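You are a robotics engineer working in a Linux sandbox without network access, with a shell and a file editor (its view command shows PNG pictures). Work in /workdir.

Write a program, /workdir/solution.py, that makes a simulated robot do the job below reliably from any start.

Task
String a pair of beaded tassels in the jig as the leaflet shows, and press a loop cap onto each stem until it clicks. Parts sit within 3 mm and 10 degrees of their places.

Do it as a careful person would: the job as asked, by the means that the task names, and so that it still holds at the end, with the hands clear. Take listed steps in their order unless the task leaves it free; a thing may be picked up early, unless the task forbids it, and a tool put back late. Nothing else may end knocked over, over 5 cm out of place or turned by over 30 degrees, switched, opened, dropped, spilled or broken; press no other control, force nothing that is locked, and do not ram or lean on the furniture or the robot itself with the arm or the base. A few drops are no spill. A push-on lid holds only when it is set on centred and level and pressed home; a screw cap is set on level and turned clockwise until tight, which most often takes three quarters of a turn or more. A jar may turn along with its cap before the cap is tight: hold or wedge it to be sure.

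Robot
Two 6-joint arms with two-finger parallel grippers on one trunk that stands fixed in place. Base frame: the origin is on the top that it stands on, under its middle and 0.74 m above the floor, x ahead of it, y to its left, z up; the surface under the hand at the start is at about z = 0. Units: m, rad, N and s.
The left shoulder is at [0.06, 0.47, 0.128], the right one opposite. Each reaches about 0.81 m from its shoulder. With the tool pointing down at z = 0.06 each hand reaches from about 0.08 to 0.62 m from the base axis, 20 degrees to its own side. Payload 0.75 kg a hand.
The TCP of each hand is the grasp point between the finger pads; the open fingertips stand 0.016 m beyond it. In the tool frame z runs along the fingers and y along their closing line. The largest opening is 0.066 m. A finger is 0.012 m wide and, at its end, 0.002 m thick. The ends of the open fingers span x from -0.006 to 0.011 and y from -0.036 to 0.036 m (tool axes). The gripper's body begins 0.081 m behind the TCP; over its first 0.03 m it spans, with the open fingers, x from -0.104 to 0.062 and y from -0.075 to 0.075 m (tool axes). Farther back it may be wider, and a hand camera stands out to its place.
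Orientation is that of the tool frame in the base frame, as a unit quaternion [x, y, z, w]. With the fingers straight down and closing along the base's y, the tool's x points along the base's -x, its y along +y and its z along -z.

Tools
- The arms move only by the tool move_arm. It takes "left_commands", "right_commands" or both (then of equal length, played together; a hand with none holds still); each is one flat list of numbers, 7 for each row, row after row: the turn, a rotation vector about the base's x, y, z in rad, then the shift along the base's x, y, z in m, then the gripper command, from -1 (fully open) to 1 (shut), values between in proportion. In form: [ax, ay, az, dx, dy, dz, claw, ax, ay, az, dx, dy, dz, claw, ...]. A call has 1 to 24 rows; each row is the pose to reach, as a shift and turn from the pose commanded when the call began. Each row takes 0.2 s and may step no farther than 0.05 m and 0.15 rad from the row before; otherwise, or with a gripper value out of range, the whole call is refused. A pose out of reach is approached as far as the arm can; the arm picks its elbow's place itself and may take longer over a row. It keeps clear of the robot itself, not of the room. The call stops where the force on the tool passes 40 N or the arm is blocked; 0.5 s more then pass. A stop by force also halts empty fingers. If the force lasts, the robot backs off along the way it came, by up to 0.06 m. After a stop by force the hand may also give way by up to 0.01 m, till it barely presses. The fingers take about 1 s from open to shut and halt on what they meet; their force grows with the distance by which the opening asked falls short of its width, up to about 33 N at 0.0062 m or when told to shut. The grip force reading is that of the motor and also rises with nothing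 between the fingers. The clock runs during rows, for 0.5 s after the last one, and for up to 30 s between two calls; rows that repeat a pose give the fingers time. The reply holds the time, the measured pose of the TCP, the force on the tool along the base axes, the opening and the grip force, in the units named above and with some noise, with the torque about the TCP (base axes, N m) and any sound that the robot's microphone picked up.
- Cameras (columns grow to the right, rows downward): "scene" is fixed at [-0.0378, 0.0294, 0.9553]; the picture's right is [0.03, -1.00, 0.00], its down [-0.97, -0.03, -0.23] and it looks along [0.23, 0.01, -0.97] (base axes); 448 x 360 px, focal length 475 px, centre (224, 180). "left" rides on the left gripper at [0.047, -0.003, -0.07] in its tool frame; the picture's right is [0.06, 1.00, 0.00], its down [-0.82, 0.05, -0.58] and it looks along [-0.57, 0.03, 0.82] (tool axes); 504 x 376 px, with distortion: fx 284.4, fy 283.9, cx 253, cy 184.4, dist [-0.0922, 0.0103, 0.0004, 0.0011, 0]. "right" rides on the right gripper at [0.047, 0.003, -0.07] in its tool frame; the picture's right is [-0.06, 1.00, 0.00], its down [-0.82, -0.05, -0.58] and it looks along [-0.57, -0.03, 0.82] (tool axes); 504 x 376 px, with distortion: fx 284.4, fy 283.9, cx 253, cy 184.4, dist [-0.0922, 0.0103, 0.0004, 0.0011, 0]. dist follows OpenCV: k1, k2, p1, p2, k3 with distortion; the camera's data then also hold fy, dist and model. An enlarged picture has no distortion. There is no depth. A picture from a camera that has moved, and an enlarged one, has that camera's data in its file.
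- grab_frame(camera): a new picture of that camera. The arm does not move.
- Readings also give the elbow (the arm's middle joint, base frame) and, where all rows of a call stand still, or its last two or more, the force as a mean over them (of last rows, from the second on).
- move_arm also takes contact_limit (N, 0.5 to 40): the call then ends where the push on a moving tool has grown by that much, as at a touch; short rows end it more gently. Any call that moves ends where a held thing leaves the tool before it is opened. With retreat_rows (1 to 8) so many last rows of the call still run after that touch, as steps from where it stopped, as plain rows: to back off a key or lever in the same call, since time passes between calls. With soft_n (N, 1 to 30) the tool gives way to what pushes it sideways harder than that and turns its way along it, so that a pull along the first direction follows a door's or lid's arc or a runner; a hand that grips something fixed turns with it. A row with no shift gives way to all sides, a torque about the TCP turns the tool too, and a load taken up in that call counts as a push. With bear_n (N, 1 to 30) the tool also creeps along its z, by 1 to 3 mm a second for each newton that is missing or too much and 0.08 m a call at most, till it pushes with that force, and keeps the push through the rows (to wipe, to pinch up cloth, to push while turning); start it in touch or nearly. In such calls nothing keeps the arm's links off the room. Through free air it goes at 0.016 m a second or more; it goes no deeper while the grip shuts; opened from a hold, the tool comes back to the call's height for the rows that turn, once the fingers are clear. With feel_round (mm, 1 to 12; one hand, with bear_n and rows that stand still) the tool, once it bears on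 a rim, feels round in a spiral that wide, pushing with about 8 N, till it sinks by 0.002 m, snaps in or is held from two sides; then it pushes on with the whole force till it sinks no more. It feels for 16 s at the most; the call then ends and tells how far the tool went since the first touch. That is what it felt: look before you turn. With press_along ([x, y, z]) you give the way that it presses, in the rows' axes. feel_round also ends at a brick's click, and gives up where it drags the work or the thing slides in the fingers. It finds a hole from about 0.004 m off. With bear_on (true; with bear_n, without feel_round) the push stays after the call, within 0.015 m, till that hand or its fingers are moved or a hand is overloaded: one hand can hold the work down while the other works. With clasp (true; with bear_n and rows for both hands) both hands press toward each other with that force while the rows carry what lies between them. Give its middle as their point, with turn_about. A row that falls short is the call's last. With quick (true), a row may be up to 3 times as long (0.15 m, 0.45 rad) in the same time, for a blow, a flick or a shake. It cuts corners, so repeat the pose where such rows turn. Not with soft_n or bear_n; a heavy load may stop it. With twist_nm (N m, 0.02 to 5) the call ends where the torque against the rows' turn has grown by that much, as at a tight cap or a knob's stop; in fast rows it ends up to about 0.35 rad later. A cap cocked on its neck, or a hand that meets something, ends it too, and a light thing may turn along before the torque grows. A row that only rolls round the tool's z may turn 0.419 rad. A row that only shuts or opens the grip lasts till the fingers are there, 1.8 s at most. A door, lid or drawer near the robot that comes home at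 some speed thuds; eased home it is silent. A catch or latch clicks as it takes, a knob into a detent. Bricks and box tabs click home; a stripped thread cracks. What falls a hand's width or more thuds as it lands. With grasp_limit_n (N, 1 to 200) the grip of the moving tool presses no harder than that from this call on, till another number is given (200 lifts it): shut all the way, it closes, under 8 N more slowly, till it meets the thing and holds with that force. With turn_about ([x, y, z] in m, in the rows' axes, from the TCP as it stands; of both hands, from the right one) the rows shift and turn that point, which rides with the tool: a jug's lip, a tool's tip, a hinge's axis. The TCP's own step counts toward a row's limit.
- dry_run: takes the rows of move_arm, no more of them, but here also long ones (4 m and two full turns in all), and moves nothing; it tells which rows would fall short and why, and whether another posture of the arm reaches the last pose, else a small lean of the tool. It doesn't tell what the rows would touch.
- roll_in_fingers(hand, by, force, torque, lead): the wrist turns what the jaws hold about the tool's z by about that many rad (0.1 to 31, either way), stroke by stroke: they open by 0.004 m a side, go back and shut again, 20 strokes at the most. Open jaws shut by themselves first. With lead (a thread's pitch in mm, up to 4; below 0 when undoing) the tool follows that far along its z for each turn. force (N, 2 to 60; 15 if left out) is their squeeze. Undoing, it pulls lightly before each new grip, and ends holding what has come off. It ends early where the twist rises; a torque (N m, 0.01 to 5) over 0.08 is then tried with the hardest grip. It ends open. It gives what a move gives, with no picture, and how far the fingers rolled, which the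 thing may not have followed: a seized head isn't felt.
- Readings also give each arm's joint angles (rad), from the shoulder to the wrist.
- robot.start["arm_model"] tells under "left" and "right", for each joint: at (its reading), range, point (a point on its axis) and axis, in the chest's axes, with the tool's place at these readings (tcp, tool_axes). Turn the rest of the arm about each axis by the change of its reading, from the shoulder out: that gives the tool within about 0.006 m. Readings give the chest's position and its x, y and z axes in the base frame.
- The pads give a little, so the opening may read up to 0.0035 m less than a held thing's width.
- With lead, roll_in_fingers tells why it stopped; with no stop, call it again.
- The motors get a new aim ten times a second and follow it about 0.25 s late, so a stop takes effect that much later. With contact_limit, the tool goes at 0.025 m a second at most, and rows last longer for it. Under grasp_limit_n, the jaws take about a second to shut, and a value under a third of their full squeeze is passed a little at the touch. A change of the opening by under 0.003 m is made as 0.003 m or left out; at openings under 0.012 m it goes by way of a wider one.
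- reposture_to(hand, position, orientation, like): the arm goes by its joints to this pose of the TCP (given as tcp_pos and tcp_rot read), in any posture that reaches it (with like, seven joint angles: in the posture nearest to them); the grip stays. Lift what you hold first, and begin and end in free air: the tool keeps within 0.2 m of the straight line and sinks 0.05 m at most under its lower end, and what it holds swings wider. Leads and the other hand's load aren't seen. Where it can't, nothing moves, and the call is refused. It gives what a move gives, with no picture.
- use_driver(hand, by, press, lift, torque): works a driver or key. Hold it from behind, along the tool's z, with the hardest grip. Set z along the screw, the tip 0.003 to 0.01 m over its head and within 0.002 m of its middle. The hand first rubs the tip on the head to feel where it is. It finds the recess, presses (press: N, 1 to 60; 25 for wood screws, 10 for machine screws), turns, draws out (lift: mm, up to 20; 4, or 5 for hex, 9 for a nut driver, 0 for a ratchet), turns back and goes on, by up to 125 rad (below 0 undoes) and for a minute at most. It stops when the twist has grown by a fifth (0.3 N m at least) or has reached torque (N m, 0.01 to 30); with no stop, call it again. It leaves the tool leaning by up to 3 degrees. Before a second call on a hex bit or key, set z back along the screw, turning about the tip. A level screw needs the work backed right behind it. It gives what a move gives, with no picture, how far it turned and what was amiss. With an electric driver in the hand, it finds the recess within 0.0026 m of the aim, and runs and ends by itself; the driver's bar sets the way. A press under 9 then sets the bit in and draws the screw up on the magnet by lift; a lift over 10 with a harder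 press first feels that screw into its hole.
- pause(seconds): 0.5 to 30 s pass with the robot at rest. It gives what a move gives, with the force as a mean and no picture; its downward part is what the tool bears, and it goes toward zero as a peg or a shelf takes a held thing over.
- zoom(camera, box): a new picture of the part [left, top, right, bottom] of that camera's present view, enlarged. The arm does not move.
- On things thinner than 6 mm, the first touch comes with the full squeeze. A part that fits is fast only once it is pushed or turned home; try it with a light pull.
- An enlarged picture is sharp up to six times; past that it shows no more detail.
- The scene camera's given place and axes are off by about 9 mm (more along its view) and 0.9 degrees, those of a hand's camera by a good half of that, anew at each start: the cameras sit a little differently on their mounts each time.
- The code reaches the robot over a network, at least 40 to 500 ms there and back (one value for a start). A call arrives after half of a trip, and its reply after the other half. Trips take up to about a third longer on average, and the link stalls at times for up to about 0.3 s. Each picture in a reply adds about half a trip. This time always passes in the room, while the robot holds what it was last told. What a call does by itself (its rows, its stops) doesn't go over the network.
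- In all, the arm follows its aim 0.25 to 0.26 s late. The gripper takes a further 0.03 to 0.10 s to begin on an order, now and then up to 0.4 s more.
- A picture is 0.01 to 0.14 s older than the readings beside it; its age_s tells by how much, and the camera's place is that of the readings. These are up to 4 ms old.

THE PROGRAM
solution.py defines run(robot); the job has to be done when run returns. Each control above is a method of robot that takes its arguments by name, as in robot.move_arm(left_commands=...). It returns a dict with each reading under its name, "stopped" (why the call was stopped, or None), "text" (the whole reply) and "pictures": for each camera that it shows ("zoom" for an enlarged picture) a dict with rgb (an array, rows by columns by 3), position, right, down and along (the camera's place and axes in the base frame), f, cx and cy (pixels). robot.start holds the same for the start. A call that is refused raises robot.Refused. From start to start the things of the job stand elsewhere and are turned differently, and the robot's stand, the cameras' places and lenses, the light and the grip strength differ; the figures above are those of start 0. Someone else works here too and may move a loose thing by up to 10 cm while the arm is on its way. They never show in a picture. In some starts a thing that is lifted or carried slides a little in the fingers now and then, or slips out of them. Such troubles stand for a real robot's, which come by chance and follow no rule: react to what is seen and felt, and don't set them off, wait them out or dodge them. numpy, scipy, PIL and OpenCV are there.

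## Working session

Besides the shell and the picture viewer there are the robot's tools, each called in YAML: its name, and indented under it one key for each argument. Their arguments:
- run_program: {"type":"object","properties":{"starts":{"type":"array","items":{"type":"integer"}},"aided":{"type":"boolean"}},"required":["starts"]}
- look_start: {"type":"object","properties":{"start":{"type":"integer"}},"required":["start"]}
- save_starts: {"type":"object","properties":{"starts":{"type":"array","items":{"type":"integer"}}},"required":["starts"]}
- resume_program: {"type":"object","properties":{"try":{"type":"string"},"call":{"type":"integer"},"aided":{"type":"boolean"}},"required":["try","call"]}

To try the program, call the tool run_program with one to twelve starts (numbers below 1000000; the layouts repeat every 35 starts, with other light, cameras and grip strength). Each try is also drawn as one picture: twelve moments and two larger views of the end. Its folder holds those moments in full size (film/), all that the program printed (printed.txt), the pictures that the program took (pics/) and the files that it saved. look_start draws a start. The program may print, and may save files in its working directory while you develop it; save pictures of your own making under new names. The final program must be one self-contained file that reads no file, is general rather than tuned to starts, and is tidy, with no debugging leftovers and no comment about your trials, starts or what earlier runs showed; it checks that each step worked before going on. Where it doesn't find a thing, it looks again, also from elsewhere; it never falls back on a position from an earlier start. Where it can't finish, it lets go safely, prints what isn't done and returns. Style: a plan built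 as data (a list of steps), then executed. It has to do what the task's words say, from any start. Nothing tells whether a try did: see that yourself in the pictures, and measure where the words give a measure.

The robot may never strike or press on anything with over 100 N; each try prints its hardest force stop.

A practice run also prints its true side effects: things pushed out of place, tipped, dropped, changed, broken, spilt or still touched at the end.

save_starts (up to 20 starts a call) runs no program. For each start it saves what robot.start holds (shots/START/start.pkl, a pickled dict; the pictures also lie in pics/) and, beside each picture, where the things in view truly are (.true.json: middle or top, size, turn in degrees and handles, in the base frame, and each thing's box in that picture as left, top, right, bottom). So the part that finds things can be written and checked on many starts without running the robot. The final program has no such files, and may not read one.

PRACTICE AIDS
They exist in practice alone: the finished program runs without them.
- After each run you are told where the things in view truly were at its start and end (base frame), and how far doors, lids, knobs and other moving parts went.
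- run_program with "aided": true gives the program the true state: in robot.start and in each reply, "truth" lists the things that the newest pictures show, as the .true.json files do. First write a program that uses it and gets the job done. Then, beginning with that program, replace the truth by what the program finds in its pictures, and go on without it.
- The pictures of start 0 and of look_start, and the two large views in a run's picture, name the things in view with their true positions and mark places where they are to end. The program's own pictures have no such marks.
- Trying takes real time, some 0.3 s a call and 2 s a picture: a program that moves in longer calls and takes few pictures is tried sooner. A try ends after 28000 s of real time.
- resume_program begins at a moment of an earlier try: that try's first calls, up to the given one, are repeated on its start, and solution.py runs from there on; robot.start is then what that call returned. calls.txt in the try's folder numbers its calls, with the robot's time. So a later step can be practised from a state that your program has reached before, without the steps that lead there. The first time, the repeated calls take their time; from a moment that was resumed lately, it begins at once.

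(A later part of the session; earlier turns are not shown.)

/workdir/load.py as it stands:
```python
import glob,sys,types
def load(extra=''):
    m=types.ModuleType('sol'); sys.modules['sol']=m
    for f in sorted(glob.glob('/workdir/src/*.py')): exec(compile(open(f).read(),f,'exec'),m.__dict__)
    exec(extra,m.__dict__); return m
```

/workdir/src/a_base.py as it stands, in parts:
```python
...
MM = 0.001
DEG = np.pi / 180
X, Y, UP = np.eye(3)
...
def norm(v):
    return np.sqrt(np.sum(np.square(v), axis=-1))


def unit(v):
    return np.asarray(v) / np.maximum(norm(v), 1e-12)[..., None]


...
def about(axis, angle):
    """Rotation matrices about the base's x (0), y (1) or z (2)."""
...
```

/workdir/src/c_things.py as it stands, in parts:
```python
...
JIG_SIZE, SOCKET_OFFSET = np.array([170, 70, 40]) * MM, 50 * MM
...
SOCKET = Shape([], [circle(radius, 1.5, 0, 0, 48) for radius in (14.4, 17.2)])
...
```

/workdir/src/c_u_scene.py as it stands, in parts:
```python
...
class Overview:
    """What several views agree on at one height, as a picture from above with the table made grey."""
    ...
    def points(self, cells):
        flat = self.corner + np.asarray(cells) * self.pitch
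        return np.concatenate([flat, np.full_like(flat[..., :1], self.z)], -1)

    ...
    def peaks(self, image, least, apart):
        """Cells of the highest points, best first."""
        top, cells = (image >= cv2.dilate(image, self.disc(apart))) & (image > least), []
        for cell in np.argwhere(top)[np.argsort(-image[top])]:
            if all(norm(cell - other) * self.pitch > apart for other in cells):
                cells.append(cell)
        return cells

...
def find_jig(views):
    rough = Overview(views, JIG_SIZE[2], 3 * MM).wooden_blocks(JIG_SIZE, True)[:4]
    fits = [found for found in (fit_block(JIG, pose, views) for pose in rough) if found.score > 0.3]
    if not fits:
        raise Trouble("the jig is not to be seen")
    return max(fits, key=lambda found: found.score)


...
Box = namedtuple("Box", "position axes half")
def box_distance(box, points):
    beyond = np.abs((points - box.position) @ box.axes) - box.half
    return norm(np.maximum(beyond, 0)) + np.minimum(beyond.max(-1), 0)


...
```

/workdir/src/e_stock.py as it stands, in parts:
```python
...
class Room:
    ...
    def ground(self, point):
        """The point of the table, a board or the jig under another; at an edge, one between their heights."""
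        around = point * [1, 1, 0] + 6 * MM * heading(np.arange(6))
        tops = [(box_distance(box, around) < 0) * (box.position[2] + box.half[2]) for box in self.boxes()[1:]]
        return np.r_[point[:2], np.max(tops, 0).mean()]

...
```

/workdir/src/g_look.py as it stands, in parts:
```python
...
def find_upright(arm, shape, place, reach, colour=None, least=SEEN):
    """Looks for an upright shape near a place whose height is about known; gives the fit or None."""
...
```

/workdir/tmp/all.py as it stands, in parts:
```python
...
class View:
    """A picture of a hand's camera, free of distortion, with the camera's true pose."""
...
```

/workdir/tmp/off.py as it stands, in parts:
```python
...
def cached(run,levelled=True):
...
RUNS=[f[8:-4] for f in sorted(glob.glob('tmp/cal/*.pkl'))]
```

```bash
cd /workdir && cat > tmp/tblock.py <<'E'
from off import *
from sol import *
np.set_printoptions(suppress=True,precision=2,linewidth=250)
def blocks(self,size,dark,band):
    red, yellow = self.tint[..., 1], self.tint[..., 2]
    wood = ((red > 0.1) & (red < 0.5) & (yellow > 0.05) & (yellow < 0.5)).astype(np.float32)
    wood *= np.where((red > yellow) == dark, 1, 0.4).astype(np.float32)
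    half = int(0.75 * size[0] / self.pitch)
    around = np.pad(np.indices((2 * half + 1,) * 2).transpose(1, 2, 0) - half, [(0, 0), (0, 0), (0, 1)])
    angles, scores = np.arange(0, 180, 4) * DEG, []
    for angle in angles:
        beyond = (np.abs(around @ about(2, angle) * self.pitch) - size / 2)[..., :2].max(2)
        inside, border = (beyond < 0)&(beyond>-band[0]), (beyond >= band[1]) & (beyond < band[1]+12 * MM)
        scores.append(cv2.filter2D(wood, -1, np.float32(inside / inside.sum() - 0.7 * border / border.sum())))
    scores=np.array(scores)
    best, poses = np.argmax(scores, 0), []
    for cell in self.peaks(np.max(scores, 0), 0.2, 0.05):
        axes = about(2, angles[best[tuple(cell)]])
        near = box_distance(Box(self.points(cell), axes, size / 2), self.ground) < 30 * MM
        middle = np.average(self.ground[near], axis=0, weights=wood[near] ** 3)
        own=scores[:,cell[0],cell[1]]; far=np.abs((angles-angles[best[tuple(cell)]]+np.pi/2)%np.pi-np.pi/2)>14*DEG
        poses.append((np.r_[middle[:2], size[2]], angles[best[tuple(cell)]], own.max(), own.max()-own[far].max()))
    return poses
for run in RUNS[int(sys.argv[1])::2]:
    arms,sv,feats,things=cached(run)
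    jig=[t for t in things if 'jig' in t['name']][0]
    for vs in sv[:2]:
        ov=Overview(vs,0.04,0.003); out=''
        for band in ((1,0),(0.015,0),(0.015,0.006)):
            ps=blocks(ov,JIG_SIZE,True,band); i=int(np.argmin([norm(p[0][:2]-jig['centre'][:2]) for p in ps])); p=ps[i]
            out+=' | #%d d%4.1f a%5.1f s%.2f m%.2f'%(i,norm(p[0][:2]-jig['centre'][:2])*1e3,(np.degrees(p[1])-jig['yaw']+90)%180-90,p[2],p[3])
        print(run,out,flush=True)
E
export PYTHONPATH=.:tmp:$PYTHONPATH OMP_NUM_THREADS=1; time (python3 tmp/tblock.py 0 > tmp/s1.txt 2>&1 & python3 tmp/tblock.py 1 > tmp/s2.txt 2>&1; wait); cat tmp/s1.txt tmp/s2.txt | cut -c5-
```

```text
start100  | #0 d 4.5 a -2.0 s0.63 m0.20 | #0 d 2.3 a -2.0 s0.73 m0.39 | #0 d 2.3 a -2.0 s0.82 m0.38
start103  | #0 d10.6 a -1.0 s0.56 m0.07 | #0 d10.6 a -1.0 s0.71 m0.19 | #0 d10.6 a -1.0 s0.83 m0.25
start105  | #1 d 6.2 a-12.0 s0.53 m0.07 | #0 d 3.5 a  0.0 s0.66 m0.20 | #0 d 3.6 a  0.0 s0.74 m0.16
start109  | #0 d 4.7 a  2.0 s0.72 m0.23 | #0 d 4.7 a  2.0 s0.86 m0.39 | #0 d 4.7 a  2.0 s0.94 m0.40
start109  | #0 d 8.1 a  2.0 s0.63 m0.16 | #0 d 8.0 a -2.0 s0.75 m0.29 | #0 d 8.1 a  2.0 s0.83 m0.33
start116  | #0 d 3.6 a -3.0 s0.70 m0.21 | #0 d 3.6 a -3.0 s0.84 m0.39 | #0 d 3.6 a -3.0 s0.93 m0.40
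start121  | #1 d 7.6 a  1.0 s0.59 m0.10 | #0 d 7.6 a  1.0 s0.73 m0.24 | #0 d 7.6 a -3.0 s0.90 m0.25
start137  | #0 d 5.8 a  1.0 s0.71 m0.23 | #0 d 5.8 a  1.0 s0.85 m0.41 | #0 d 5.8 a  1.0 s0.94 m0.39
start137  | #0 d11.2 a  1.0 s0.69 m0.14 | #0 d11.2 a  1.0 s0.77 m0.28 | #0 d11.2 a  1.0 s0.85 m0.27
start140  | #1 d 4.6 a -8.0 s0.53 m0.05 | #0 d 1.3 a  4.0 s0.60 m0.15 | #0 d 1.3 a  0.0 s0.70 m0.13
start144  | #0 d 4.4 a  2.0 s0.73 m0.23 | #0 d 4.4 a  2.0 s0.86 m0.39 | #0 d 4.4 a  2.0 s0.93 m0.38
start154  | #0 d 1.4 a -2.0 s0.68 m0.25 | #0 d 2.2 a -2.0 s0.81 m0.45 | #0 d 2.2 a -2.0 s0.90 m0.44
start154  | #0 d 2.3 a -2.0 s0.68 m0.23 | #0 d 1.6 a -2.0 s0.79 m0.38 | #0 d 2.3 a -2.0 s0.86 m0.35
start166  | #1 d 5.8 a -8.0 s0.52 m0.09 | #0 d 5.7 a  0.0 s0.68 m0.27 | #0 d 5.7 a -4.0 s0.80 m0.23
start166  | #1 d 3.2 a -8.0 s0.52 m0.08 | #0 d 3.3 a  0.0 s0.62 m0.19 | #0 d 3.3 a  0.0 s0.76 m0.23
start174  | #0 d 8.8 a  2.0 s0.68 m0.20 | #0 d 8.8 a  2.0 s0.79 m0.37 | #0 d 8.8 a  2.0 s0.84 m0.35
start174  | #0 d 6.5 a -2.0 s0.66 m0.21 | #0 d 6.5 a -2.0 s0.72 m0.34 | #0 d 6.5 a -2.0 s0.77 m0.31
start210  | #0 d 2.3 a -8.0 s0.54 m0.06 | #0 d 1.3 a  0.0 s0.61 m0.13 | #0 d 1.2 a  0.0 s0.73 m0.15
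start210  | #0 d 1.4 a  0.0 s0.54 m0.09 | #0 d 1.4 a  0.0 s0.59 m0.14 | #0 d 1.4 a  0.0 s0.70 m0.13
start212  | #1 d 6.0 a  0.0 s0.56 m0.04 | #0 d 5.2 a  0.0 s0.65 m0.19 | #0 d 5.2 a  0.0 s0.79 m0.21
start214  | #0 d 3.5 a  2.0 s0.72 m0.23 | #0 d 3.5 a  2.0 s0.87 m0.39 | #0 d 3.5 a  2.0 s0.95 m0.40
start216  | #1 d 2.5 a 39.0 s0.50 m0.02 | #0 d 2.2 a -1.0 s0.63 m0.17 | #0 d 2.2 a  3.0 s0.77 m0.20
start216  | #1 d 3.4 a -1.0 s0.53 m0.04 | #0 d 3.4 a -1.0 s0.68 m0.16 | #0 d 3.4 a  3.0 s0.80 m0.24
start218  | #0 d 5.8 a  1.0 s0.69 m0.21 | #0 d 5.8 a  1.0 s0.82 m0.39 | #0 d 5.8 a  1.0 s0.91 m0.37
start218  | #0 d 9.4 a  1.0 s0.65 m0.15 | #0 d 9.4 a  1.0 s0.69 m0.29 | #0 d 9.4 a  1.0 s0.75 m0.29
start220  | #1 d11.4 a  5.0 s0.52 m0.06 | #0 d 5.4 a -3.0 s0.59 m0.18 | #0 d 5.4 a -3.0 s0.68 m0.18
start102  | #0 d 8.0 a  1.0 s0.71 m0.22 | #0 d 8.0 a  1.0 s0.87 m0.41 | #0 d 8.0 a  1.0 s0.96 m0.42
start102  | #0 d11.7 a  1.0 s0.67 m0.12 | #0 d11.7 a  1.0 s0.74 m0.25 | #0 d11.7 a  1.0 s0.82 m0.26
start104  | #0 d 1.9 a -2.0 s0.74 m0.26 | #0 d 1.9 a -2.0 s0.90 m0.44 | #0 d 1.9 a -2.0 s0.96 m0.40
start104  | #0 d 8.7 a -2.0 s0.65 m0.17 | #0 d 8.7 a -2.0 s0.72 m0.28 | #0 d 8.7 a -2.0 s0.78 m0.26
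start106  | #0 d 5.9 a  0.0 s0.63 m0.23 | #0 d 5.9 a  0.0 s0.78 m0.41 | #0 d 7.1 a  0.0 s0.88 m0.39
start106  | #0 d13.5 a-12.0 s0.63 m0.16 | #0 d13.5 a-12.0 s0.74 m0.28 | #0 d13.5 a-12.0 s0.84 m0.29
start114  | #0 d 3.6 a -1.0 s0.66 m0.18 | #0 d 3.6 a -1.0 s0.82 m0.36 | #0 d 3.6 a -1.0 s0.93 m0.36
start119  | #0 d 1.5 a -2.0 s0.68 m0.25 | #0 d 0.7 a -2.0 s0.81 m0.45 | #0 d 0.7 a -2.0 s0.89 m0.43
start119  | #0 d 2.0 a -2.0 s0.71 m0.25 | #0 d 2.0 a -2.0 s0.84 m0.42 | #0 d 2.0 a -2.0 s0.90 m0.40
start131  | #0 d 3.0 a  0.0 s0.58 m0.13 | #0 d 3.0 a  0.0 s0.72 m0.28 | #0 d 3.0 a  0.0 s0.84 m0.29
start139  | #0 d 4.3 a -2.0 s0.73 m0.24 | #0 d 4.3 a -2.0 s0.86 m0.41 | #0 d 4.3 a -2.0 s0.92 m0.37
start139  | #0 d10.3 a  2.0 s0.63 m0.17 | #0 d 9.9 a -2.0 s0.69 m0.28 | #0 d 9.9 a -2.0 s0.76 m0.27
start141  | #0 d 5.8 a  0.0 s0.62 m0.22 | #0 d 5.8 a  0.0 s0.77 m0.38 | #0 d 5.8 a  0.0 s0.88 m0.38
start141  | #0 d 2.3 a  0.0 s0.62 m0.22 | #0 d 2.3 a  0.0 s0.73 m0.36 | #0 d 2.3 a  0.0 s0.82 m0.34
start149  | #0 d 6.0 a -1.0 s0.61 m0.13 | #0 d 6.0 a -1.0 s0.77 m0.31 | #0 d 6.0 a -1.0 s0.93 m0.33
start156  | #1 d 7.6 a  1.0 s0.59 m0.11 | #0 d 7.6 a  1.0 s0.73 m0.25 | #0 d 7.7 a -3.0 s0.89 m0.25
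start172  | #0 d10.7 a  1.0 s0.66 m0.16 | #0 d10.7 a  1.0 s0.80 m0.36 | #0 d10.7 a  1.0 s0.90 m0.38
start179  | #0 d 5.1 a -2.0 s0.69 m0.20 | #0 d 4.7 a  2.0 s0.83 m0.36 | #0 d 4.7 a  2.0 s0.92 m0.36
start211  | #0 d 7.4 a  0.0 s0.58 m0.23 | #0 d 7.4 a  0.0 s0.76 m0.42 | #0 d 7.4 a  0.0 s0.84 m0.39
start211  | #0 d 4.8 a  0.0 s0.61 m0.21 | #0 d 4.8 a  0.0 s0.77 m0.40 | #0 d 4.8 a  0.0 s0.87 m0.40
start213  | #0 d 4.2 a -4.0 s0.57 m0.09 | #0 d 2.6 a  0.0 s0.61 m0.10 | #0 d 2.6 a  0.0 s0.74 m0.13
start215  | #1 d10.0 a -8.0 s0.58 m0.08 | #0 d10.0 a  0.0 s0.71 m0.19 | #0 d10.0 a -4.0 s0.86 m0.28
start215  | #1 d10.8 a  4.0 s0.59 m0.08 | #0 d10.8 a  4.0 s0.67 m0.16 | #0 d10.7 a  0.0 s0.79 m0.22
start217  | #0 d 2.4 a -2.0 s0.68 m0.21 | #0 d 2.4 a -2.0 s0.81 m0.38 | #0 d 2.4 a -2.0 s0.91 m0.36
start219  | #0 d 5.5 a -1.0 s0.64 m0.15 | #0 d 5.5 a -1.0 s0.79 m0.32 | #0 d 5.5 a -1.0 s0.92 m0.32
start219  | #0 d 3.9 a -1.0 s0.66 m0.18 | #0 d 3.9 a -1.0 s0.77 m0.33 | #0 d 4.0 a -1.0 s0.88 m0.35
start221  | #0 d 1.5 a -3.0 s0.64 m0.19 | #0 d 1.5 a -3.0 s0.78 m0.35 | #0 d 1.5 a -3.0 s0.89 m0.36
real	1m31.998s
user	2m4.102s
sys	0m2.878s
```

```bash
cd /workdir && cat runs/037_start221/printed.txt; sed -n 40,230p runs/037_start221/calls.txt | awk '{printf "%s:%s:%s ", $1,$2,substr($4,1,1)}'; echo; ls runs/037_start221/pics | grep png | sed -n 26,110p | tr '\n' ' '; cat mont.py | head -20
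```

```text
Trouble on the left stem: the tassel does not go on.
Both tassels are strung and both caps have clicked.
40:54.2:m 41:88.1:m 42:88.5:g 43:93.0:m 44:94.3:m 45:97.1:m 46:98.4:m 47:99.6:m 48:101.3:m 49:103.4:m 50:103.7:z 51:107.0:m 52:107.4:z 53:109.4:m 54:109.8:z 55:112.2:m 56:112.5:z 57:114.5:m 58:116.0:m 59:117.6:m 60:118.9:m 61:120.2:m 62:121.4:m 63:123.3:m 64:125.0:m 65:125.4:z 66:127.5:m 67:127.9:z 68:129.7:m 69:130.1:z 70:132.3:m 71:132.7:z 72:135.9:m 73:137.4:m 74:138.7:m 75:140.5:m 76:142.2:m 77:142.6:z 78:146.0:m 79:148.7:m 80:149.1:z 81:151.1:m 82:151.4:z 83:153.4:m 84:155.1:m 85:155.5:z 86:157.4:m 87:158.8:m 88:160.1:m 89:161.6:m 90:163.5:m 91:165.2:m 92:165.6:z 93:167.9:m 94:168.3:z 95:170.6:m 96:171.0:z 97:173.5:m 98:173.9:z 99:175.8:m 100:177.1:m 101:178.4:m 102:179.7:m 103:181.1:m 104:182.4:m 105:184.4:m 106:186.1:m 107:186.5:z 108:188.9:m 109:190.4:m 110:190.8:z 111:192.8:m 112:194.8:m 113:195.2:z 114:197.2:m 115:199.1:m 116:199.5:z 117:202.2:m 118:203.8:m 119:205.4:m 120:205.7:z 121:207.7:m 122:209.2:m 123:209.6:z 124:211.5:m 125:213.6:m 126:213.9:z 127:216.0:m 128:217.9:m 129:218.3:z 130:220.3:m 131:221.6:m 132:223.4:m 133:225.2:m 134:226.2:m 135:227.9:m 136:231.2:m 137:232.7:m 138:234.0:m 139:235.7:m 140:237.0:m 141:238.2:m 142:239.5:m 143:240.9:m 144:248.1:m 145:251.2:m 146:251.6:g 147:255.4:m 148:255.7:g 149:258.5:m 150:261.7:m 151:263.4:m 152:265.4:m 153:265.8:z 154:268.6:m 155:269.0:z 156:271.0:m 157:271.4:z 158:273.5:m 159:275.1:m 160:275.6:z 161:277.6:m 162:278.9:m 163:280.6:m 164:282.3:m 165:282.7:z 166:284.8:m 167:286.3:m 168:286.6:z 169:288.7:m 170:289.9:m 171:290.3:z 172:292.3:m 173:292.7:z 174:295.0:m 175:296.2:m 176:298.1:m 177:299.8:m 178:300.2:z 179:302.4:m 180:302.8:z 181:304.9:m 182:305.2:z 183:307.3:m 184:307.7:z 185:310.0:m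 186:311.2:m 187:313.1:m 188:313.5:z 189:315.6:m 190:317.3:m 191:317.7:z 192:319.4:m 193:321.3:m 194:321.7:z 195:329.0:m 196:330.5:m 197:334.0:m 198:334.4:g 199:339.1:m 200:342.2:m 201:343.6:m 202:344.9:m 203:346.6:m 204:348.7:m 205:349.1:z 206:352.5:m 207:352.8:z 208:355.3:m 209:356.8:m 210:357.1:z 211:358.9:m 212:360.6:m 213:360.9:z 214:363.6:m 215:364.9:m 216:366.2:m 217:368.1:m 218:369.8:m 219:370.2:z 220:372.8:m 221:373.1:z 222:375.5:m 223:376.9:m 224:377.3:z 225:379.3:m 226:381.4:m 227:381.7:z 228:384.2:m 229:385.5:m 230:387.0:m 
042_left.png 043_right.png 050_left.png 060_zoom.png 063_zoom.png 065_zoom.png 067_zoom.png 078_zoom.png 080_zoom.png 083_zoom.png 085_zoom.png 092_zoom.png 096_zoom.png 098_zoom.png 102_zoom.png 110_zoom.png 112_zoom.png 114_zoom.png 117_zoom.png 127_zoom.png 130_zoom.png 134_zoom.png 137_zoom.png 142_zoom.png 145_zoom.png 148_zoom.png 152_zoom.png 171_left.png 173_left.png 179_zoom.png 181_zoom.png 183_zoom.png 186_zoom.png 192_zoom.png 195_zoom.png 198_zoom.png 201_zoom.png 206_zoom.png 208_zoom.png 210_zoom.png 213_zoom.png 217_zoom.png 220_zoom.png 223_zoom.png 228_right.png 236_zoom.png 238_zoom.png 241_zoom.png 244_zoom.png 251_zoom.png 253_zoom.png 256_zoom.png 259_zoom.png 266_zoom.png 268_zoom.png 271_zoom.png 274_zoom.png 282_zoom.png 284_zoom.png 287_zoom.png 290_zoom.png 298_zoom.png 301_zoom.png 304_zoom.png 308_zoom.png 314_zoom.png 318_zoom.png 322_zoom.png 324_zoom.png 327_zoom.png 330_zoom.png 333_zoom.png 338_zoom.png 340_zoom.png 347_zoom.png 349_zoom.png 352_zoom.png 355_zoom.png 358_zoom.png 361_zoom.png 364_zoom.png 367_zoom.png 373_zoom.png 376_zoom.png 379_zoom.png import sys, cv2, numpy as np
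def mont(files, out, cols=4, scale=1.0, labels=None):
    ims=[cv2.imread(f) if isinstance(f,str) else f for f in files]
    h=max(i.shape[0] for i in ims); w=max(i.shape[1] for i in ims)
    rows=(len(ims)+cols-1)//cols
    M=np.zeros((rows*h,cols*w,3),np.uint8)
    for k,i in enumerate(ims):
        r,c=divmod(k,cols); M[r*h:r*h+i.shape[0],c*w:c*w+i.shape[1]]=i
        if labels: cv2.putText(M,str(labels[k]),(c*w+4,r*h+18),0,0.55,(0,255,255),1,cv2.LINE_AA)
    if scale!=1: M=cv2.resize(M,None,fx=scale,fy=scale,interpolation=cv2.INTER_AREA if scale<1 else cv2.INTER_CUBIC)
    cv2.imwrite(out,M)
if __name__=='__main__':
    mont(sys.argv[4:],sys.argv[1],int(sys.argv[2]),float(sys.argv[3]),[f.split('/')[-1][:-4] for f in sys.argv[4:]])
```

View /workdir/runs/037_start221/film.png

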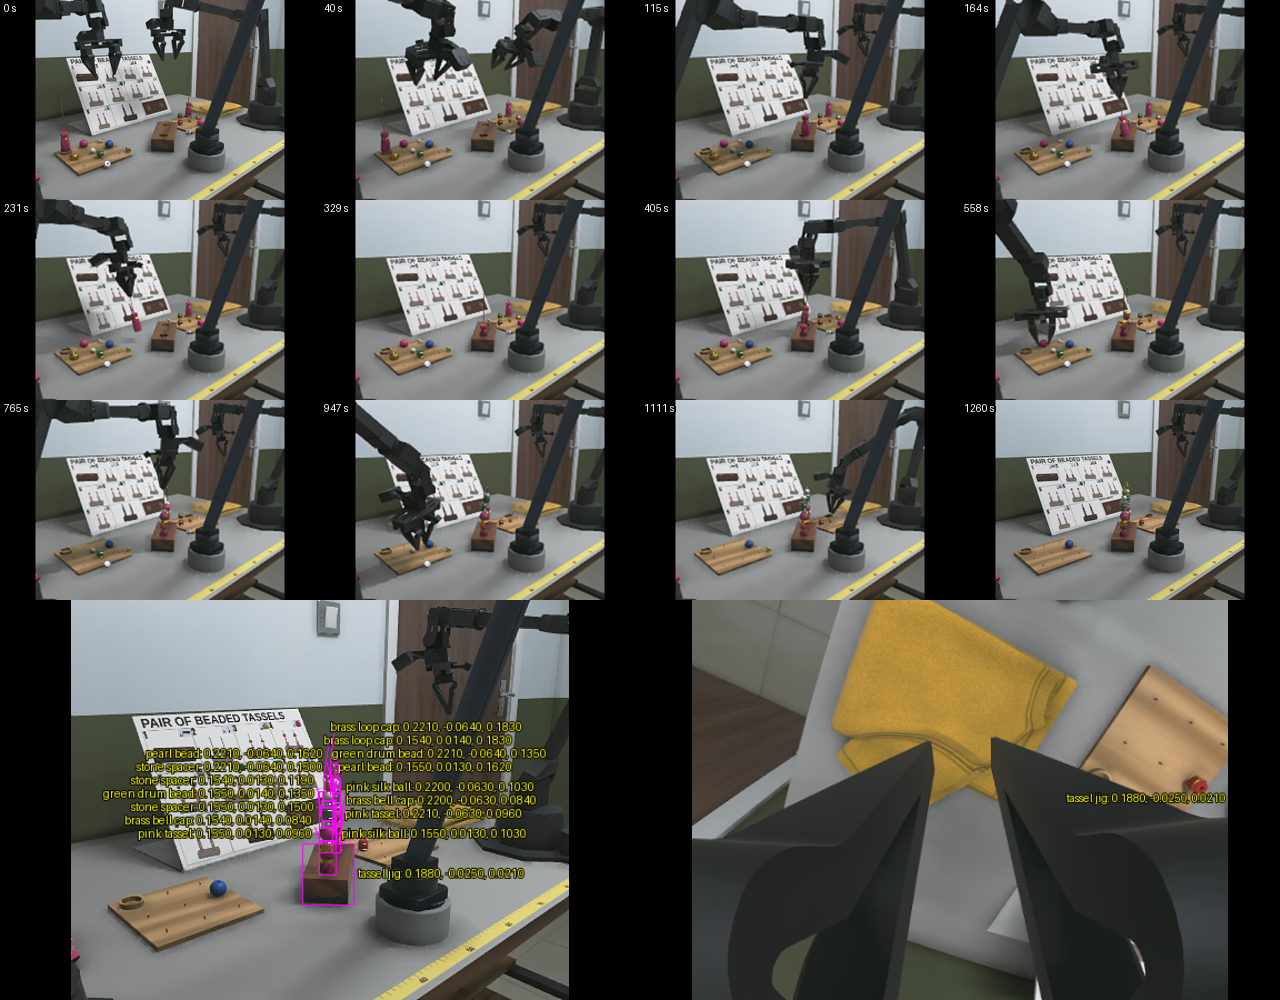

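```bash
cd /workdir && P=runs/037_start221/pics; python3 mont.py tmp/m.png 6 0.5 $(for n in 060 063 065 067 078 080 083 085 092 096 098 102 110 112 114 117 127 130 134 137 142 145 148 152 179 181 183 186 192 195 198 201 206 208 210 213 217 220 223; do echo $P/${n}_zoom.png; done)
```

```text
(no output)
```

View /workdir/tmp/m.png

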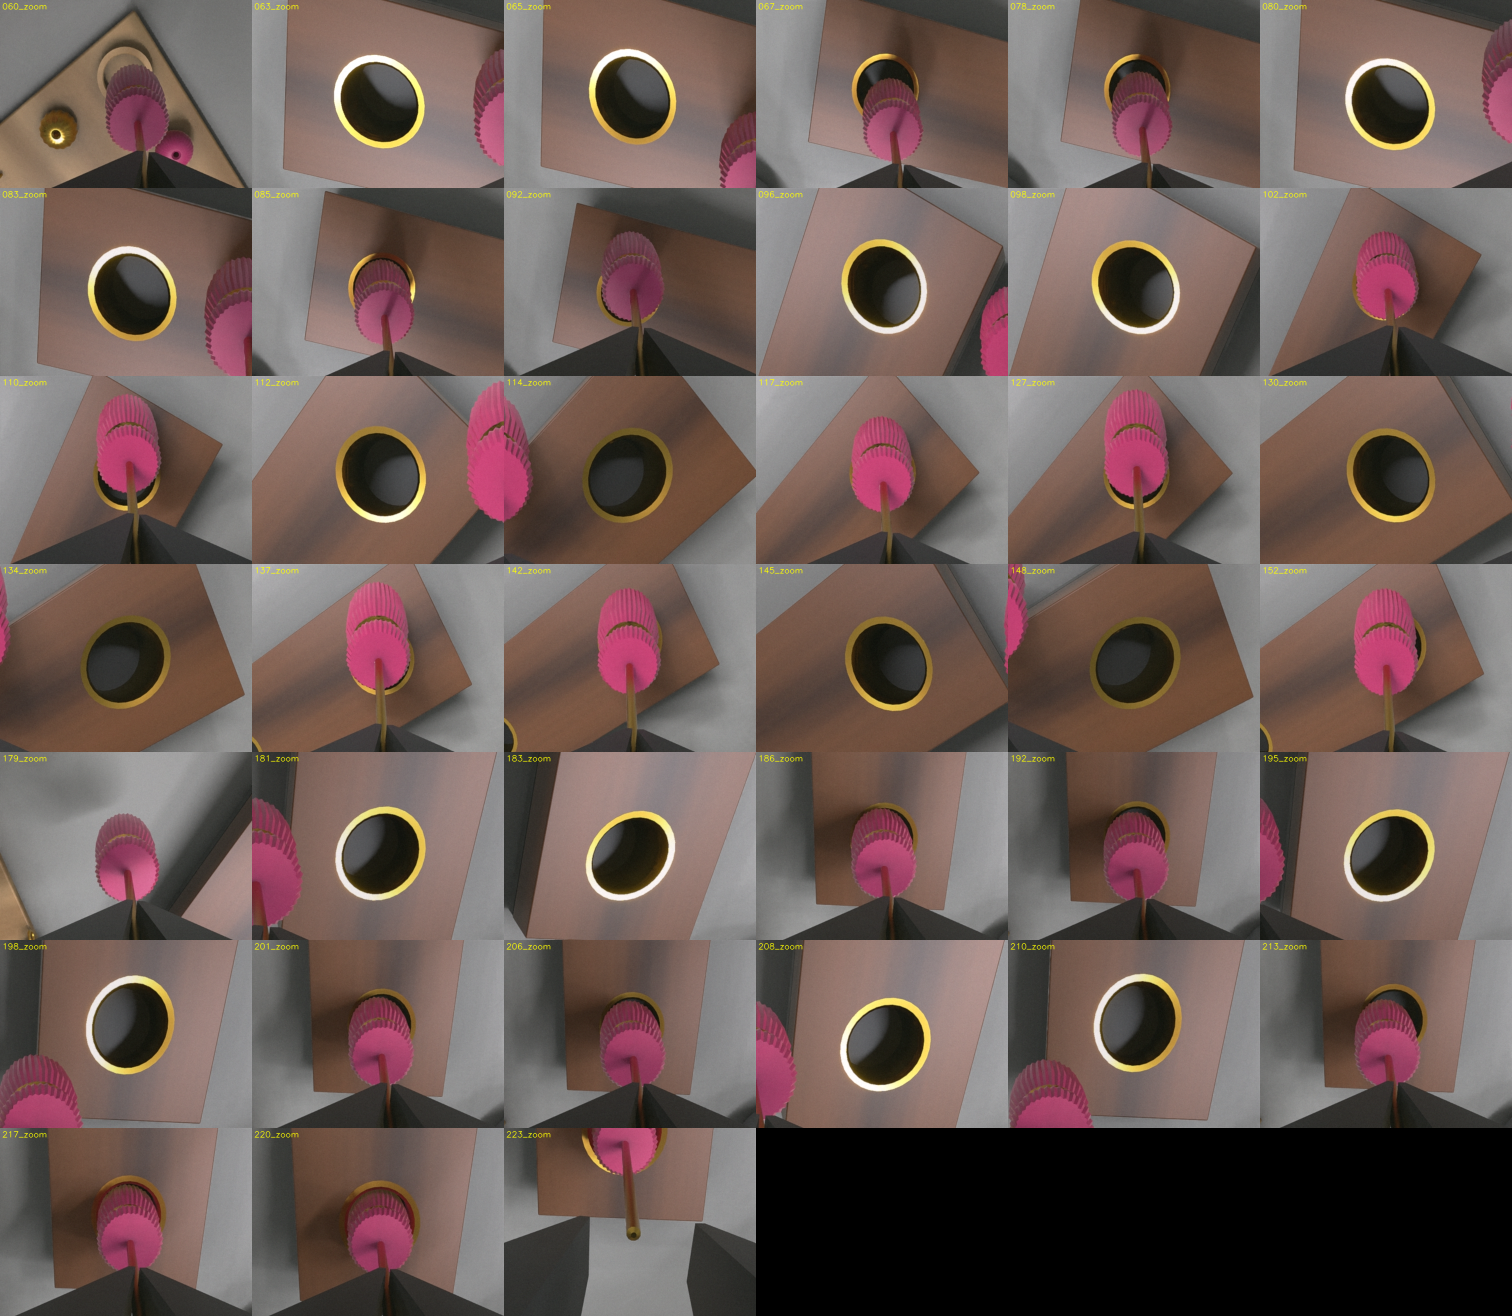

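```bash
cd /workdir && cat > tmp/t221.py <<'E'
from off import *
from sol import *
import sol, viz
np.set_printoptions(suppress=True,precision=1,linewidth=250)
run='037_start221'
arms,sv,feats,things=cached(run)
kin=arms[0].kinematics
print(np.round(kin.errors*1e3,1)); print(np.round(arms[1].kinematics.errors*1e3,1))
jig=find_jig(sv[0]); print(jig.position*1e3, [ (t['centre'],t['yaw']) for t in things if 'jig' in t['name']])
socks=jig.position*[1,1,0]+UP*.04+np.outer([1,-1],jig.axes[:,0]*[1,1,0])*.05; print(socks*1e3)
sock=socks[np.argmax(socks[:,1])]
def V(n,op=0.001):
    f=f'runs/{run}/pics/{n:03d}_zoom.json'; p=json.load(open(f)); p['rgb']=cv2.imread(f[:-5]+'.png')[...,::-1].copy(); return View(p,kin,op)
class Arm: 
    grey=np.array([120,120,120.])
    def zoom(s,*a): return s.v
a=Arm()
for pair in ((63,65),(80,83),(96,98),(112,114),(130,134),(145,148),(181,183),(195,198),(208,210)):
    lines=[]
    for n in pair:
        a.v=V(n); f=find_upright(a,SOCKET,sock,0.012,least=0.2); ray=unit(f.position-a.v.position)
        lines.append(np.c_[np.eye(3), f.position] - np.outer(ray, np.r_[ray, ray @ f.position]))
        print('  ',n,f.position*1e3,round(f.score,2),ray*100,a.v.q*57.3)
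    rows=np.vstack([*lines,0.2*np.r_[UP,.04]]); print(np.linalg.lstsq(rows[:,:3],rows[:,3],rcond=None)[0]*1e3)
E
export PYTHONPATH=.:tmp:$PYTHONPATH; python3 tmp/t221.py; cat src/f_grasp.py
```

```text
[-14.9  -1.4 -11.2 111.1  22.1  -0.4  -9.3  10.3   7.5   8.7   5.8  -1.1   1.8  -9.    2.6  -5.5  -3.3   8.3]
[ -9.4   5.2  -7.   69.6 -17.6  -2.7 -10.4  -0.4   2.1  -7.7  -0.4   0.6   3.4   7.9   2.2  -2.3   0.4   4.2]
[189.7 -29.3  40. ] [([0.188, -0.025, 0.021], 131.0)]
[[157.4   8.9  40. ]
 [221.9 -67.5  40. ]]
   63 [157.3  10.7  39.9] 0.8 [-29.9  -4.9 -95.3] [ 76.9  33.9  48.8  -9.4  99.1 -54.3]
   65 [157.   10.8  39.9] 0.77 [-22.7   2.5 -97.4] [ 79.1  37.9  41.   -9.4 102.5 -52.5]
[157.2  10.8  39.9]
   80 [157.   11.1  39.9] 0.8 [-30.5  -4.8 -95.1] [ 76.9  35.5  45.4 -10.4 102.6 -54.7]
   83 [157.4  11.   39.8] 0.75 [-23.9   0.7 -97.1] [ 79.   38.8  39.8 -10.4 105.6 -53.6]
[157.3  11.1  40.3]
   96 [156.2  10.2  39.9] 0.77 [-17.3 -21.8 -96.1] [67.6 25.6 66.9  4.9 96.3 41.5]
   98 [156.3  10.1  39.9] 0.76 [-12.9 -33.8 -93.2] [67.1 19.7 76.   4.9 94.  40.4]
[156.3  10.2  40.2]
   112 [156.4   9.8  39.9] 0.72 [  2.2 -23.6 -97.1] [71.4 16.2 76.9  4.9 90.1 59.6]
   114 [156.7  10.2  39.9] 0.64 [  7.2  21.9 -97.3] [ 76.2  40.3  39.    5.3 102.5  67.7]
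[156.5  10.   40.6]
   130 [156.5   9.4  39.9] 0.76 [ 13.5 -29.5 -94.6] [73.9  9.3 90.2  4.6 79.2 76.1]
   134 [156.6  10.2  39.9] 0.68 [  3.2  26.7 -96.3] [75.6 38.2 42.7  4.6 97.4 80.8]
[156.4   9.8  40.9]
   145 [156.4   9.5  39.9] 0.75 [ 14.5 -28.1 -94.9] [75.4  9.1 89.1  1.  79.7 78.9]
   148 [156.6   9.9  39.8] 0.65 [ 11.4  27.3 -95.5] [78.4 37.2 43.9  0.9 96.9 83.9]
[156.4   9.7  40.4]
   181 [157.2   9.8  39.9] 0.8 [-27.8  -4.6 -95.9] [  76.6   14.7   78.1  -10.1   81.3 -154.7]
   183 [157.2   9.6  39.9] 0.75 [-42.5 -14.1 -89.4] [  71.6   13.2   83.8   -9.3   77.8 -160.1]
[157.3   9.8  40.3]
   195 [157.2   9.7  39.9] 0.81 [-34.5  -5.4 -93.7] [  75.2   15.4   80.9   -9.7   78.  -156.5]
   198 [157.2   9.6  39.9] 0.73 [-16.1  -9.3 -98.3] [  80.    11.6   83.1  -10.2   79.9 -151.7]
[157.2   9.7  40. ]
   208 [157.3   9.7  39.9] 0.8 [-29.8  -4.2 -95.4] [  76.2   15.6   77.7   -9.9   81.7 -155.2]
   210 [157.5   9.5  39.9] 0.73 [-16.1  -7.7 -98.4] [  80.    12.7   81.5  -10.    81.3 -151.9]
[157.5   9.6  40.2]


# ---------------------------------------------------------------- choosing grasps

YAWS = np.arange(-180, 180, 15) * DEG
# The tool's pitch against a part's axis.
PITCHES = np.arange(-180, 180, 5) * DEG
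# The tool's pitches at which its body stays off the table.
LEANS = np.array([-54, 40]) * DEG
# Where a part may lie between the pads (tool x, y, z), with a cost for being near their ends.
PAD_SPOTS = np.array([(4, 0, 8), (4, 0, 10.5), (4, 0, 12.5), (2, 0, 13), (6, 0, 12.5), (4, 0, 14.2)]) * MM
PAD_COSTS = np.array([0, 0.3, 1, 2, 2, 5])
# Ever less careful ways to go round a part: the gap beside it, the least clearance and a cost.
ALLOWANCES = [(5.5 * MM, 0.5 * MM, 0), (3 * MM, 0.5 * MM, 2), (2.5 * MM, -MM, 8), (2 * MM, -3.5 * MM, 22)]
APPROACH, TASSEL_APPROACH = 32 * MM, 72 * MM
Grasp = namedtuple("Grasp", "tool way jaws held cost")


def within(outer, inner):
    """A pose that is given in another's axes, in the axes of the base."""
    return Pose(outer.position + (outer.axes @ inner.position[..., None])[..., 0], outer.axes @ inner.axes)


def inverse(pose):
    axes = np.swapaxes(pose.axes, -1, -2)
    return Pose(-(axes @ pose.position[..., None])[..., 0], axes)


def shifted(pose, shift):
    return Pose(pose.position + shift, pose.axes)


def rolled(pose, pivot, twist):
    return Pose(pivot + (pose.position - pivot) @ turn(twist).T, turn(twist) @ pose.axes)


def pick_row(poses, index):
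    return Pose(poses.position[index], poses.axes[index])


def cheapest(poses, costs, lack):
    if not np.isfinite(costs).any():
        raise Trouble(f"there is {lack}")
    return pick_row(poses, costs.argmin())


def holds(kind, pitch, spot=PAD_SPOTS[2]):
    """A part's pose in the tool's axes when gripped at a pitch and at a spot of the pads."""
    axes = np.swapaxes(tool_axes(0 * pitch, pitch), -1, -2)
    return Pose(spot - axes[..., 2] * kind.hold, axes)


def load_spheres(kind, held):
    if kind.shape is TASSEL:
        along, radii = np.array([[-19, 0, 23, 54], [16, 14, 14, 8]]) * MM
    else:
        along, radii = np.zeros(1), np.array([kind.shape.extent])
    return np.c_[held.position + along[:, None] * held.axes[:, 2], radii]


def is_hidden(kind, held):
    """A tassel that hangs far off the tool's axis is behind the fingers or out of the picture."""
    return (angle_between(held.axes[..., 2], -UP) > 18 * DEG) & (kind.shape is TASSEL)


def overhang(kind, held):
    """How far the fingertips reach below a held part's lower face."""
    tips = FINGER[:2] - held.position[..., None, :]
    return -(tips @ held.axes[..., 2:])[..., 0].min(-1) - kind.foot


def pose_costs(obstacles, stations, opening, least):
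    """For tool poses that go through some stations: a cost that grows with strain and narrow gaps."""
    postures = [obstacles.kinematics.posture(*station) for station in stations]
    costs = np.max([obstacles.strain(q) for q in postures], 0)
    costs[(np.abs(np.diff(postures, axis=0)) > 1).any((0, 2))] = np.inf
    gaps = np.full(len(costs), np.inf)
    for q in postures:
        alive = np.isfinite(costs) & (gaps > least)
        gaps[alive] = np.minimum(gaps[alive], obstacles.clearance(q[alive], hand_spheres(opening)))
    return np.where(gaps > least, costs + (2.5 * MM / (np.abs(gaps - least) + 1.2 * MM)) ** 2, np.inf)


def deliveries(obstacles, kind, held, places, yaws=YAWS):
    """For each hold and each yaw: the cost of leading the part upright through some places."""
    hold, yaw = grid(np.arange(len(held.position)), np.arange(len(yaws))).T
    stations = [within(Pose(place, about(2, yaws[yaw])), inverse(pick_row(held, hold))) for place in places]
    return pose_costs(obstacles, stations, kind.width + 6 * MM, 0).reshape(-1, len(yaws))


def upright_frames(part):
    """Axes of a part with each end that may be the upper one along z, and y level."""
    ups = part.pose.axes[:, 2] * np.array([[1], [-1]])[:1 + part.kind.two_ended]
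    ups = ups[ups @ part.underside < 0.5]
    return about(2, np.arctan2(ups[:, 1], ups[:, 0])) @ about(1, np.arccos(np.clip(ups[:, 2], -1, 1)))


def best_grasp(obstacles, part, pitch_costs, near=None):
    """The cheapest grasp of a part, given what each pitch costs later on; None if there is none."""
    kind, frames = part.kind, upright_frames(part)
    end, yaw, pitch, spot = grid(*map(np.arange, map(len, (frames, YAWS, PITCHES, PAD_SPOTS)))).T
    held = holds(kind, PITCHES[pitch], PAD_SPOTS[spot])
    tool = within(Pose(part.pose.position, frames[end] @ about(2, YAWS[yaw])), inverse(held))
    costs = pitch_costs[pitch] + PAD_COSTS[spot] + (angle_between(tool.axes[:, :, 2], -UP) / 0.6) ** 2
    costs += (tool.axes[:, 2, 1] / 0.2) ** 2 + (tool.axes[:, :, 1] @ part.prising() / (4 * DEG)) ** 2
    if near is not None:
        costs += np.minimum(np.sum(np.square(tool.axes - near), (1, 2)) / 0.2, 2.5)
    usable = np.isfinite(costs) & (tool.axes[:, 2, 2] < -0.6) & (np.abs(tool.axes[:, 2, 1]) < 0.55)
    if kind.shape is CAP:
        usable &= overhang(kind, held) < 0.5 * MM
    rows = np.flatnonzero(usable)
    tool, held, costs = pick_row(tool, rows), pick_row(held, rows), costs[rows]
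    way = unit(UP - tool.axes[:, :, 1] * tool.axes[:, 2:, 1]) * (TASSEL_APPROACH if kind.shape is TASSEL else APPROACH)
    stations, options = [shifted(tool, way * share) for share in (0, 0.35, 1)], []
    if part.prising().any():
        stations.append(shifted(rolled(tool, part.pose.position, part.prising()), UP * 7 * MM))
    for gap, least, penalty in ALLOWANCES:
        jaws = max(kind.width, 10 * MM) + 2 * gap
        total = costs + penalty + pose_costs(obstacles, stations, jaws, least)
        if np.isfinite(total).any():
            i = total.argmin()
            options.append(Grasp(pick_row(tool, i), way[i], jaws, pick_row(held, i), total[i]))
            if total[i] < costs.min() + 3 + 3 * penalty:
                break
    return min(options, key=lambda grasp: grasp.cost, default=None)


def pitch_costs(obstacles, kind, places):
    """What each pitch costs when the part is led through some places."""
    costs = deliveries(obstacles, kind, holds(kind, PITCHES), [places[0] + UP * 12 * MM, places[1]]).min(1)
    best, leeway = (3 * DEG, 10 * DEG) if kind.shape is TASSEL else (8 * DEG, 40 * DEG)
    costs[np.abs(PITCHES) > 112 * DEG] = np.inf
    return costs + ((PITCHES - best) / leeway) ** 2 + 20 * is_hidden(kind, holds(kind, PITCHES))


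def viewpoint(arm, obstacles, point, shunned=None):
    """A clear pose from which the camera looks down on a point, not too near a shunned place."""
    yaw, pitch, back = grid(YAWS, np.arange(-30, 61, 15) * DEG, [45 * MM, 75 * MM, 120 * MM]).T
    axes = tool_axes(yaw, pitch)
    tools = Pose(point - axes[:, :, 2] * back[:, None] - axes[:, :, 0] * 10 * MM, axes)
    cameras = within(tools, Pose(*arm.kinematics.camera_in_tool())).position
    costs = pose_costs(obstacles, [tools], arm.jaws, 5 * MM) + back / 0.05
    costs += ((angle_between(cameras - point, UP) - 24 * DEG) / (12 * DEG)) ** 2
    costs += 0.3 * np.sum(np.square(arm.kinematics.posture(*tools) - arm.q), 1)
    if shunned is not None:
        costs += 20 * (angle_between(cameras - point, shunned - point) < 25 * DEG)
    return cheapest(tools, costs, "no place to look from")


def lookout(arm, obstacles, hover, target, size, shunned):
    """A pose near the hover from which the camera sees a target past the load, not along some shunned sights."""
    kind, held = arm.load
    offsets = grid(np.arange(-70, 71, 10), np.arange(-70, 71, 10), [-25, -10, 5, 20]) * MM
    postures = arm.kinematics.posture(hover.position + offsets, np.broadcast_to(hover.axes, (len(offsets), 3, 3)))
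    view = arm.sight(arm.kinematics.posture(*hover))
    sights, load = target - offsets - view.position, within(hover, held).position - view.position
    spots = (target - offsets)[:, None] + size * np.array([0 * X, X, -X, Y, -Y])
    costs = ~view.shows(spots).reshape(-1, 5) @ [200.0, 25, 25, 25, 25]
    beside = (angle_between(sights, load) - (kind.shape.radius + 3 * MM) / norm(load)) * norm(sights)
    costs += 80 * np.clip(1 - beside / size, 0, 1.5) ** 2
    costs += obstacles.strain(postures) + (norm(offsets) / 0.04) ** 2 + 8 * (offsets[:, 2] < 0)
    costs += np.minimum(((angle_between(sights, -UP) - 24 * DEG) / (10 * DEG)) ** 2, 10)
    costs += (np.maximum(angle_between(sights, view.axes[:, 2]) - 28 * DEG, 0) / (4 * DEG)) ** 2
    gaps = obstacles.clearance(postures, arm.spheres())
    costs += 500 * (gaps < np.where(offsets[:, 2] < 0, 10 * MM, 3 * MM))
    costs += 200 * np.clip(1 - gaps / (16 * MM), 0, 1) ** 2
    for sight in shunned:
        costs += 30 * np.exp(-angle_between(sights, sight) / (15 * DEG))
    return shifted(hover, offsets[costs.argmin()])


def resting_place(arm, obstacles, near):
    """A pose that sets the load on a free spot of the table near a point, as upright as the hand allows."""
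    kind, held = arm.load
    spots = grid(np.arange(0.1, 0.43, 0.02), np.arange(-0.36, 0.37, 0.02), [0.07])
    crowding = (0.07 - obstacles.distance(spots)) / (3 * MM) + norm(spots - near) / 0.05
    rows = np.argsort(crowding)[:12]
    spot, yaw, pitch = grid(rows, YAWS, np.linspace(*LEANS, 19)).T
    spot, axes = spot.astype(int), tool_axes(yaw, pitch)
    points = np.vstack([held.position + kind.shape.points @ held.axes.T, FINGER[:2]]) - held.position
    places = spots[spot] * [1, 1, 0] + np.outer(2.5 * MM - (axes[:, 2] @ points.T).min(1), UP)
    tools = Pose(places - axes @ held.position, axes)
    tilt = angle_between(axes @ held.axes[:, 2], UP)
    costs = crowding[spot] + pose_costs(obstacles, [tools, shifted(tools, UP * APPROACH)], kind.width + 10 * MM, 0)
    costs += (np.minimum(tilt, np.pi - tilt if kind.two_ended and kind.shape is not BALL else np.pi) / (15 * DEG)) ** 2
    return cheapest(tools, costs + 0.1 * np.sum(np.square(arm.kinematics.posture(*tools) - arm.q), 1), "no free spot")
```

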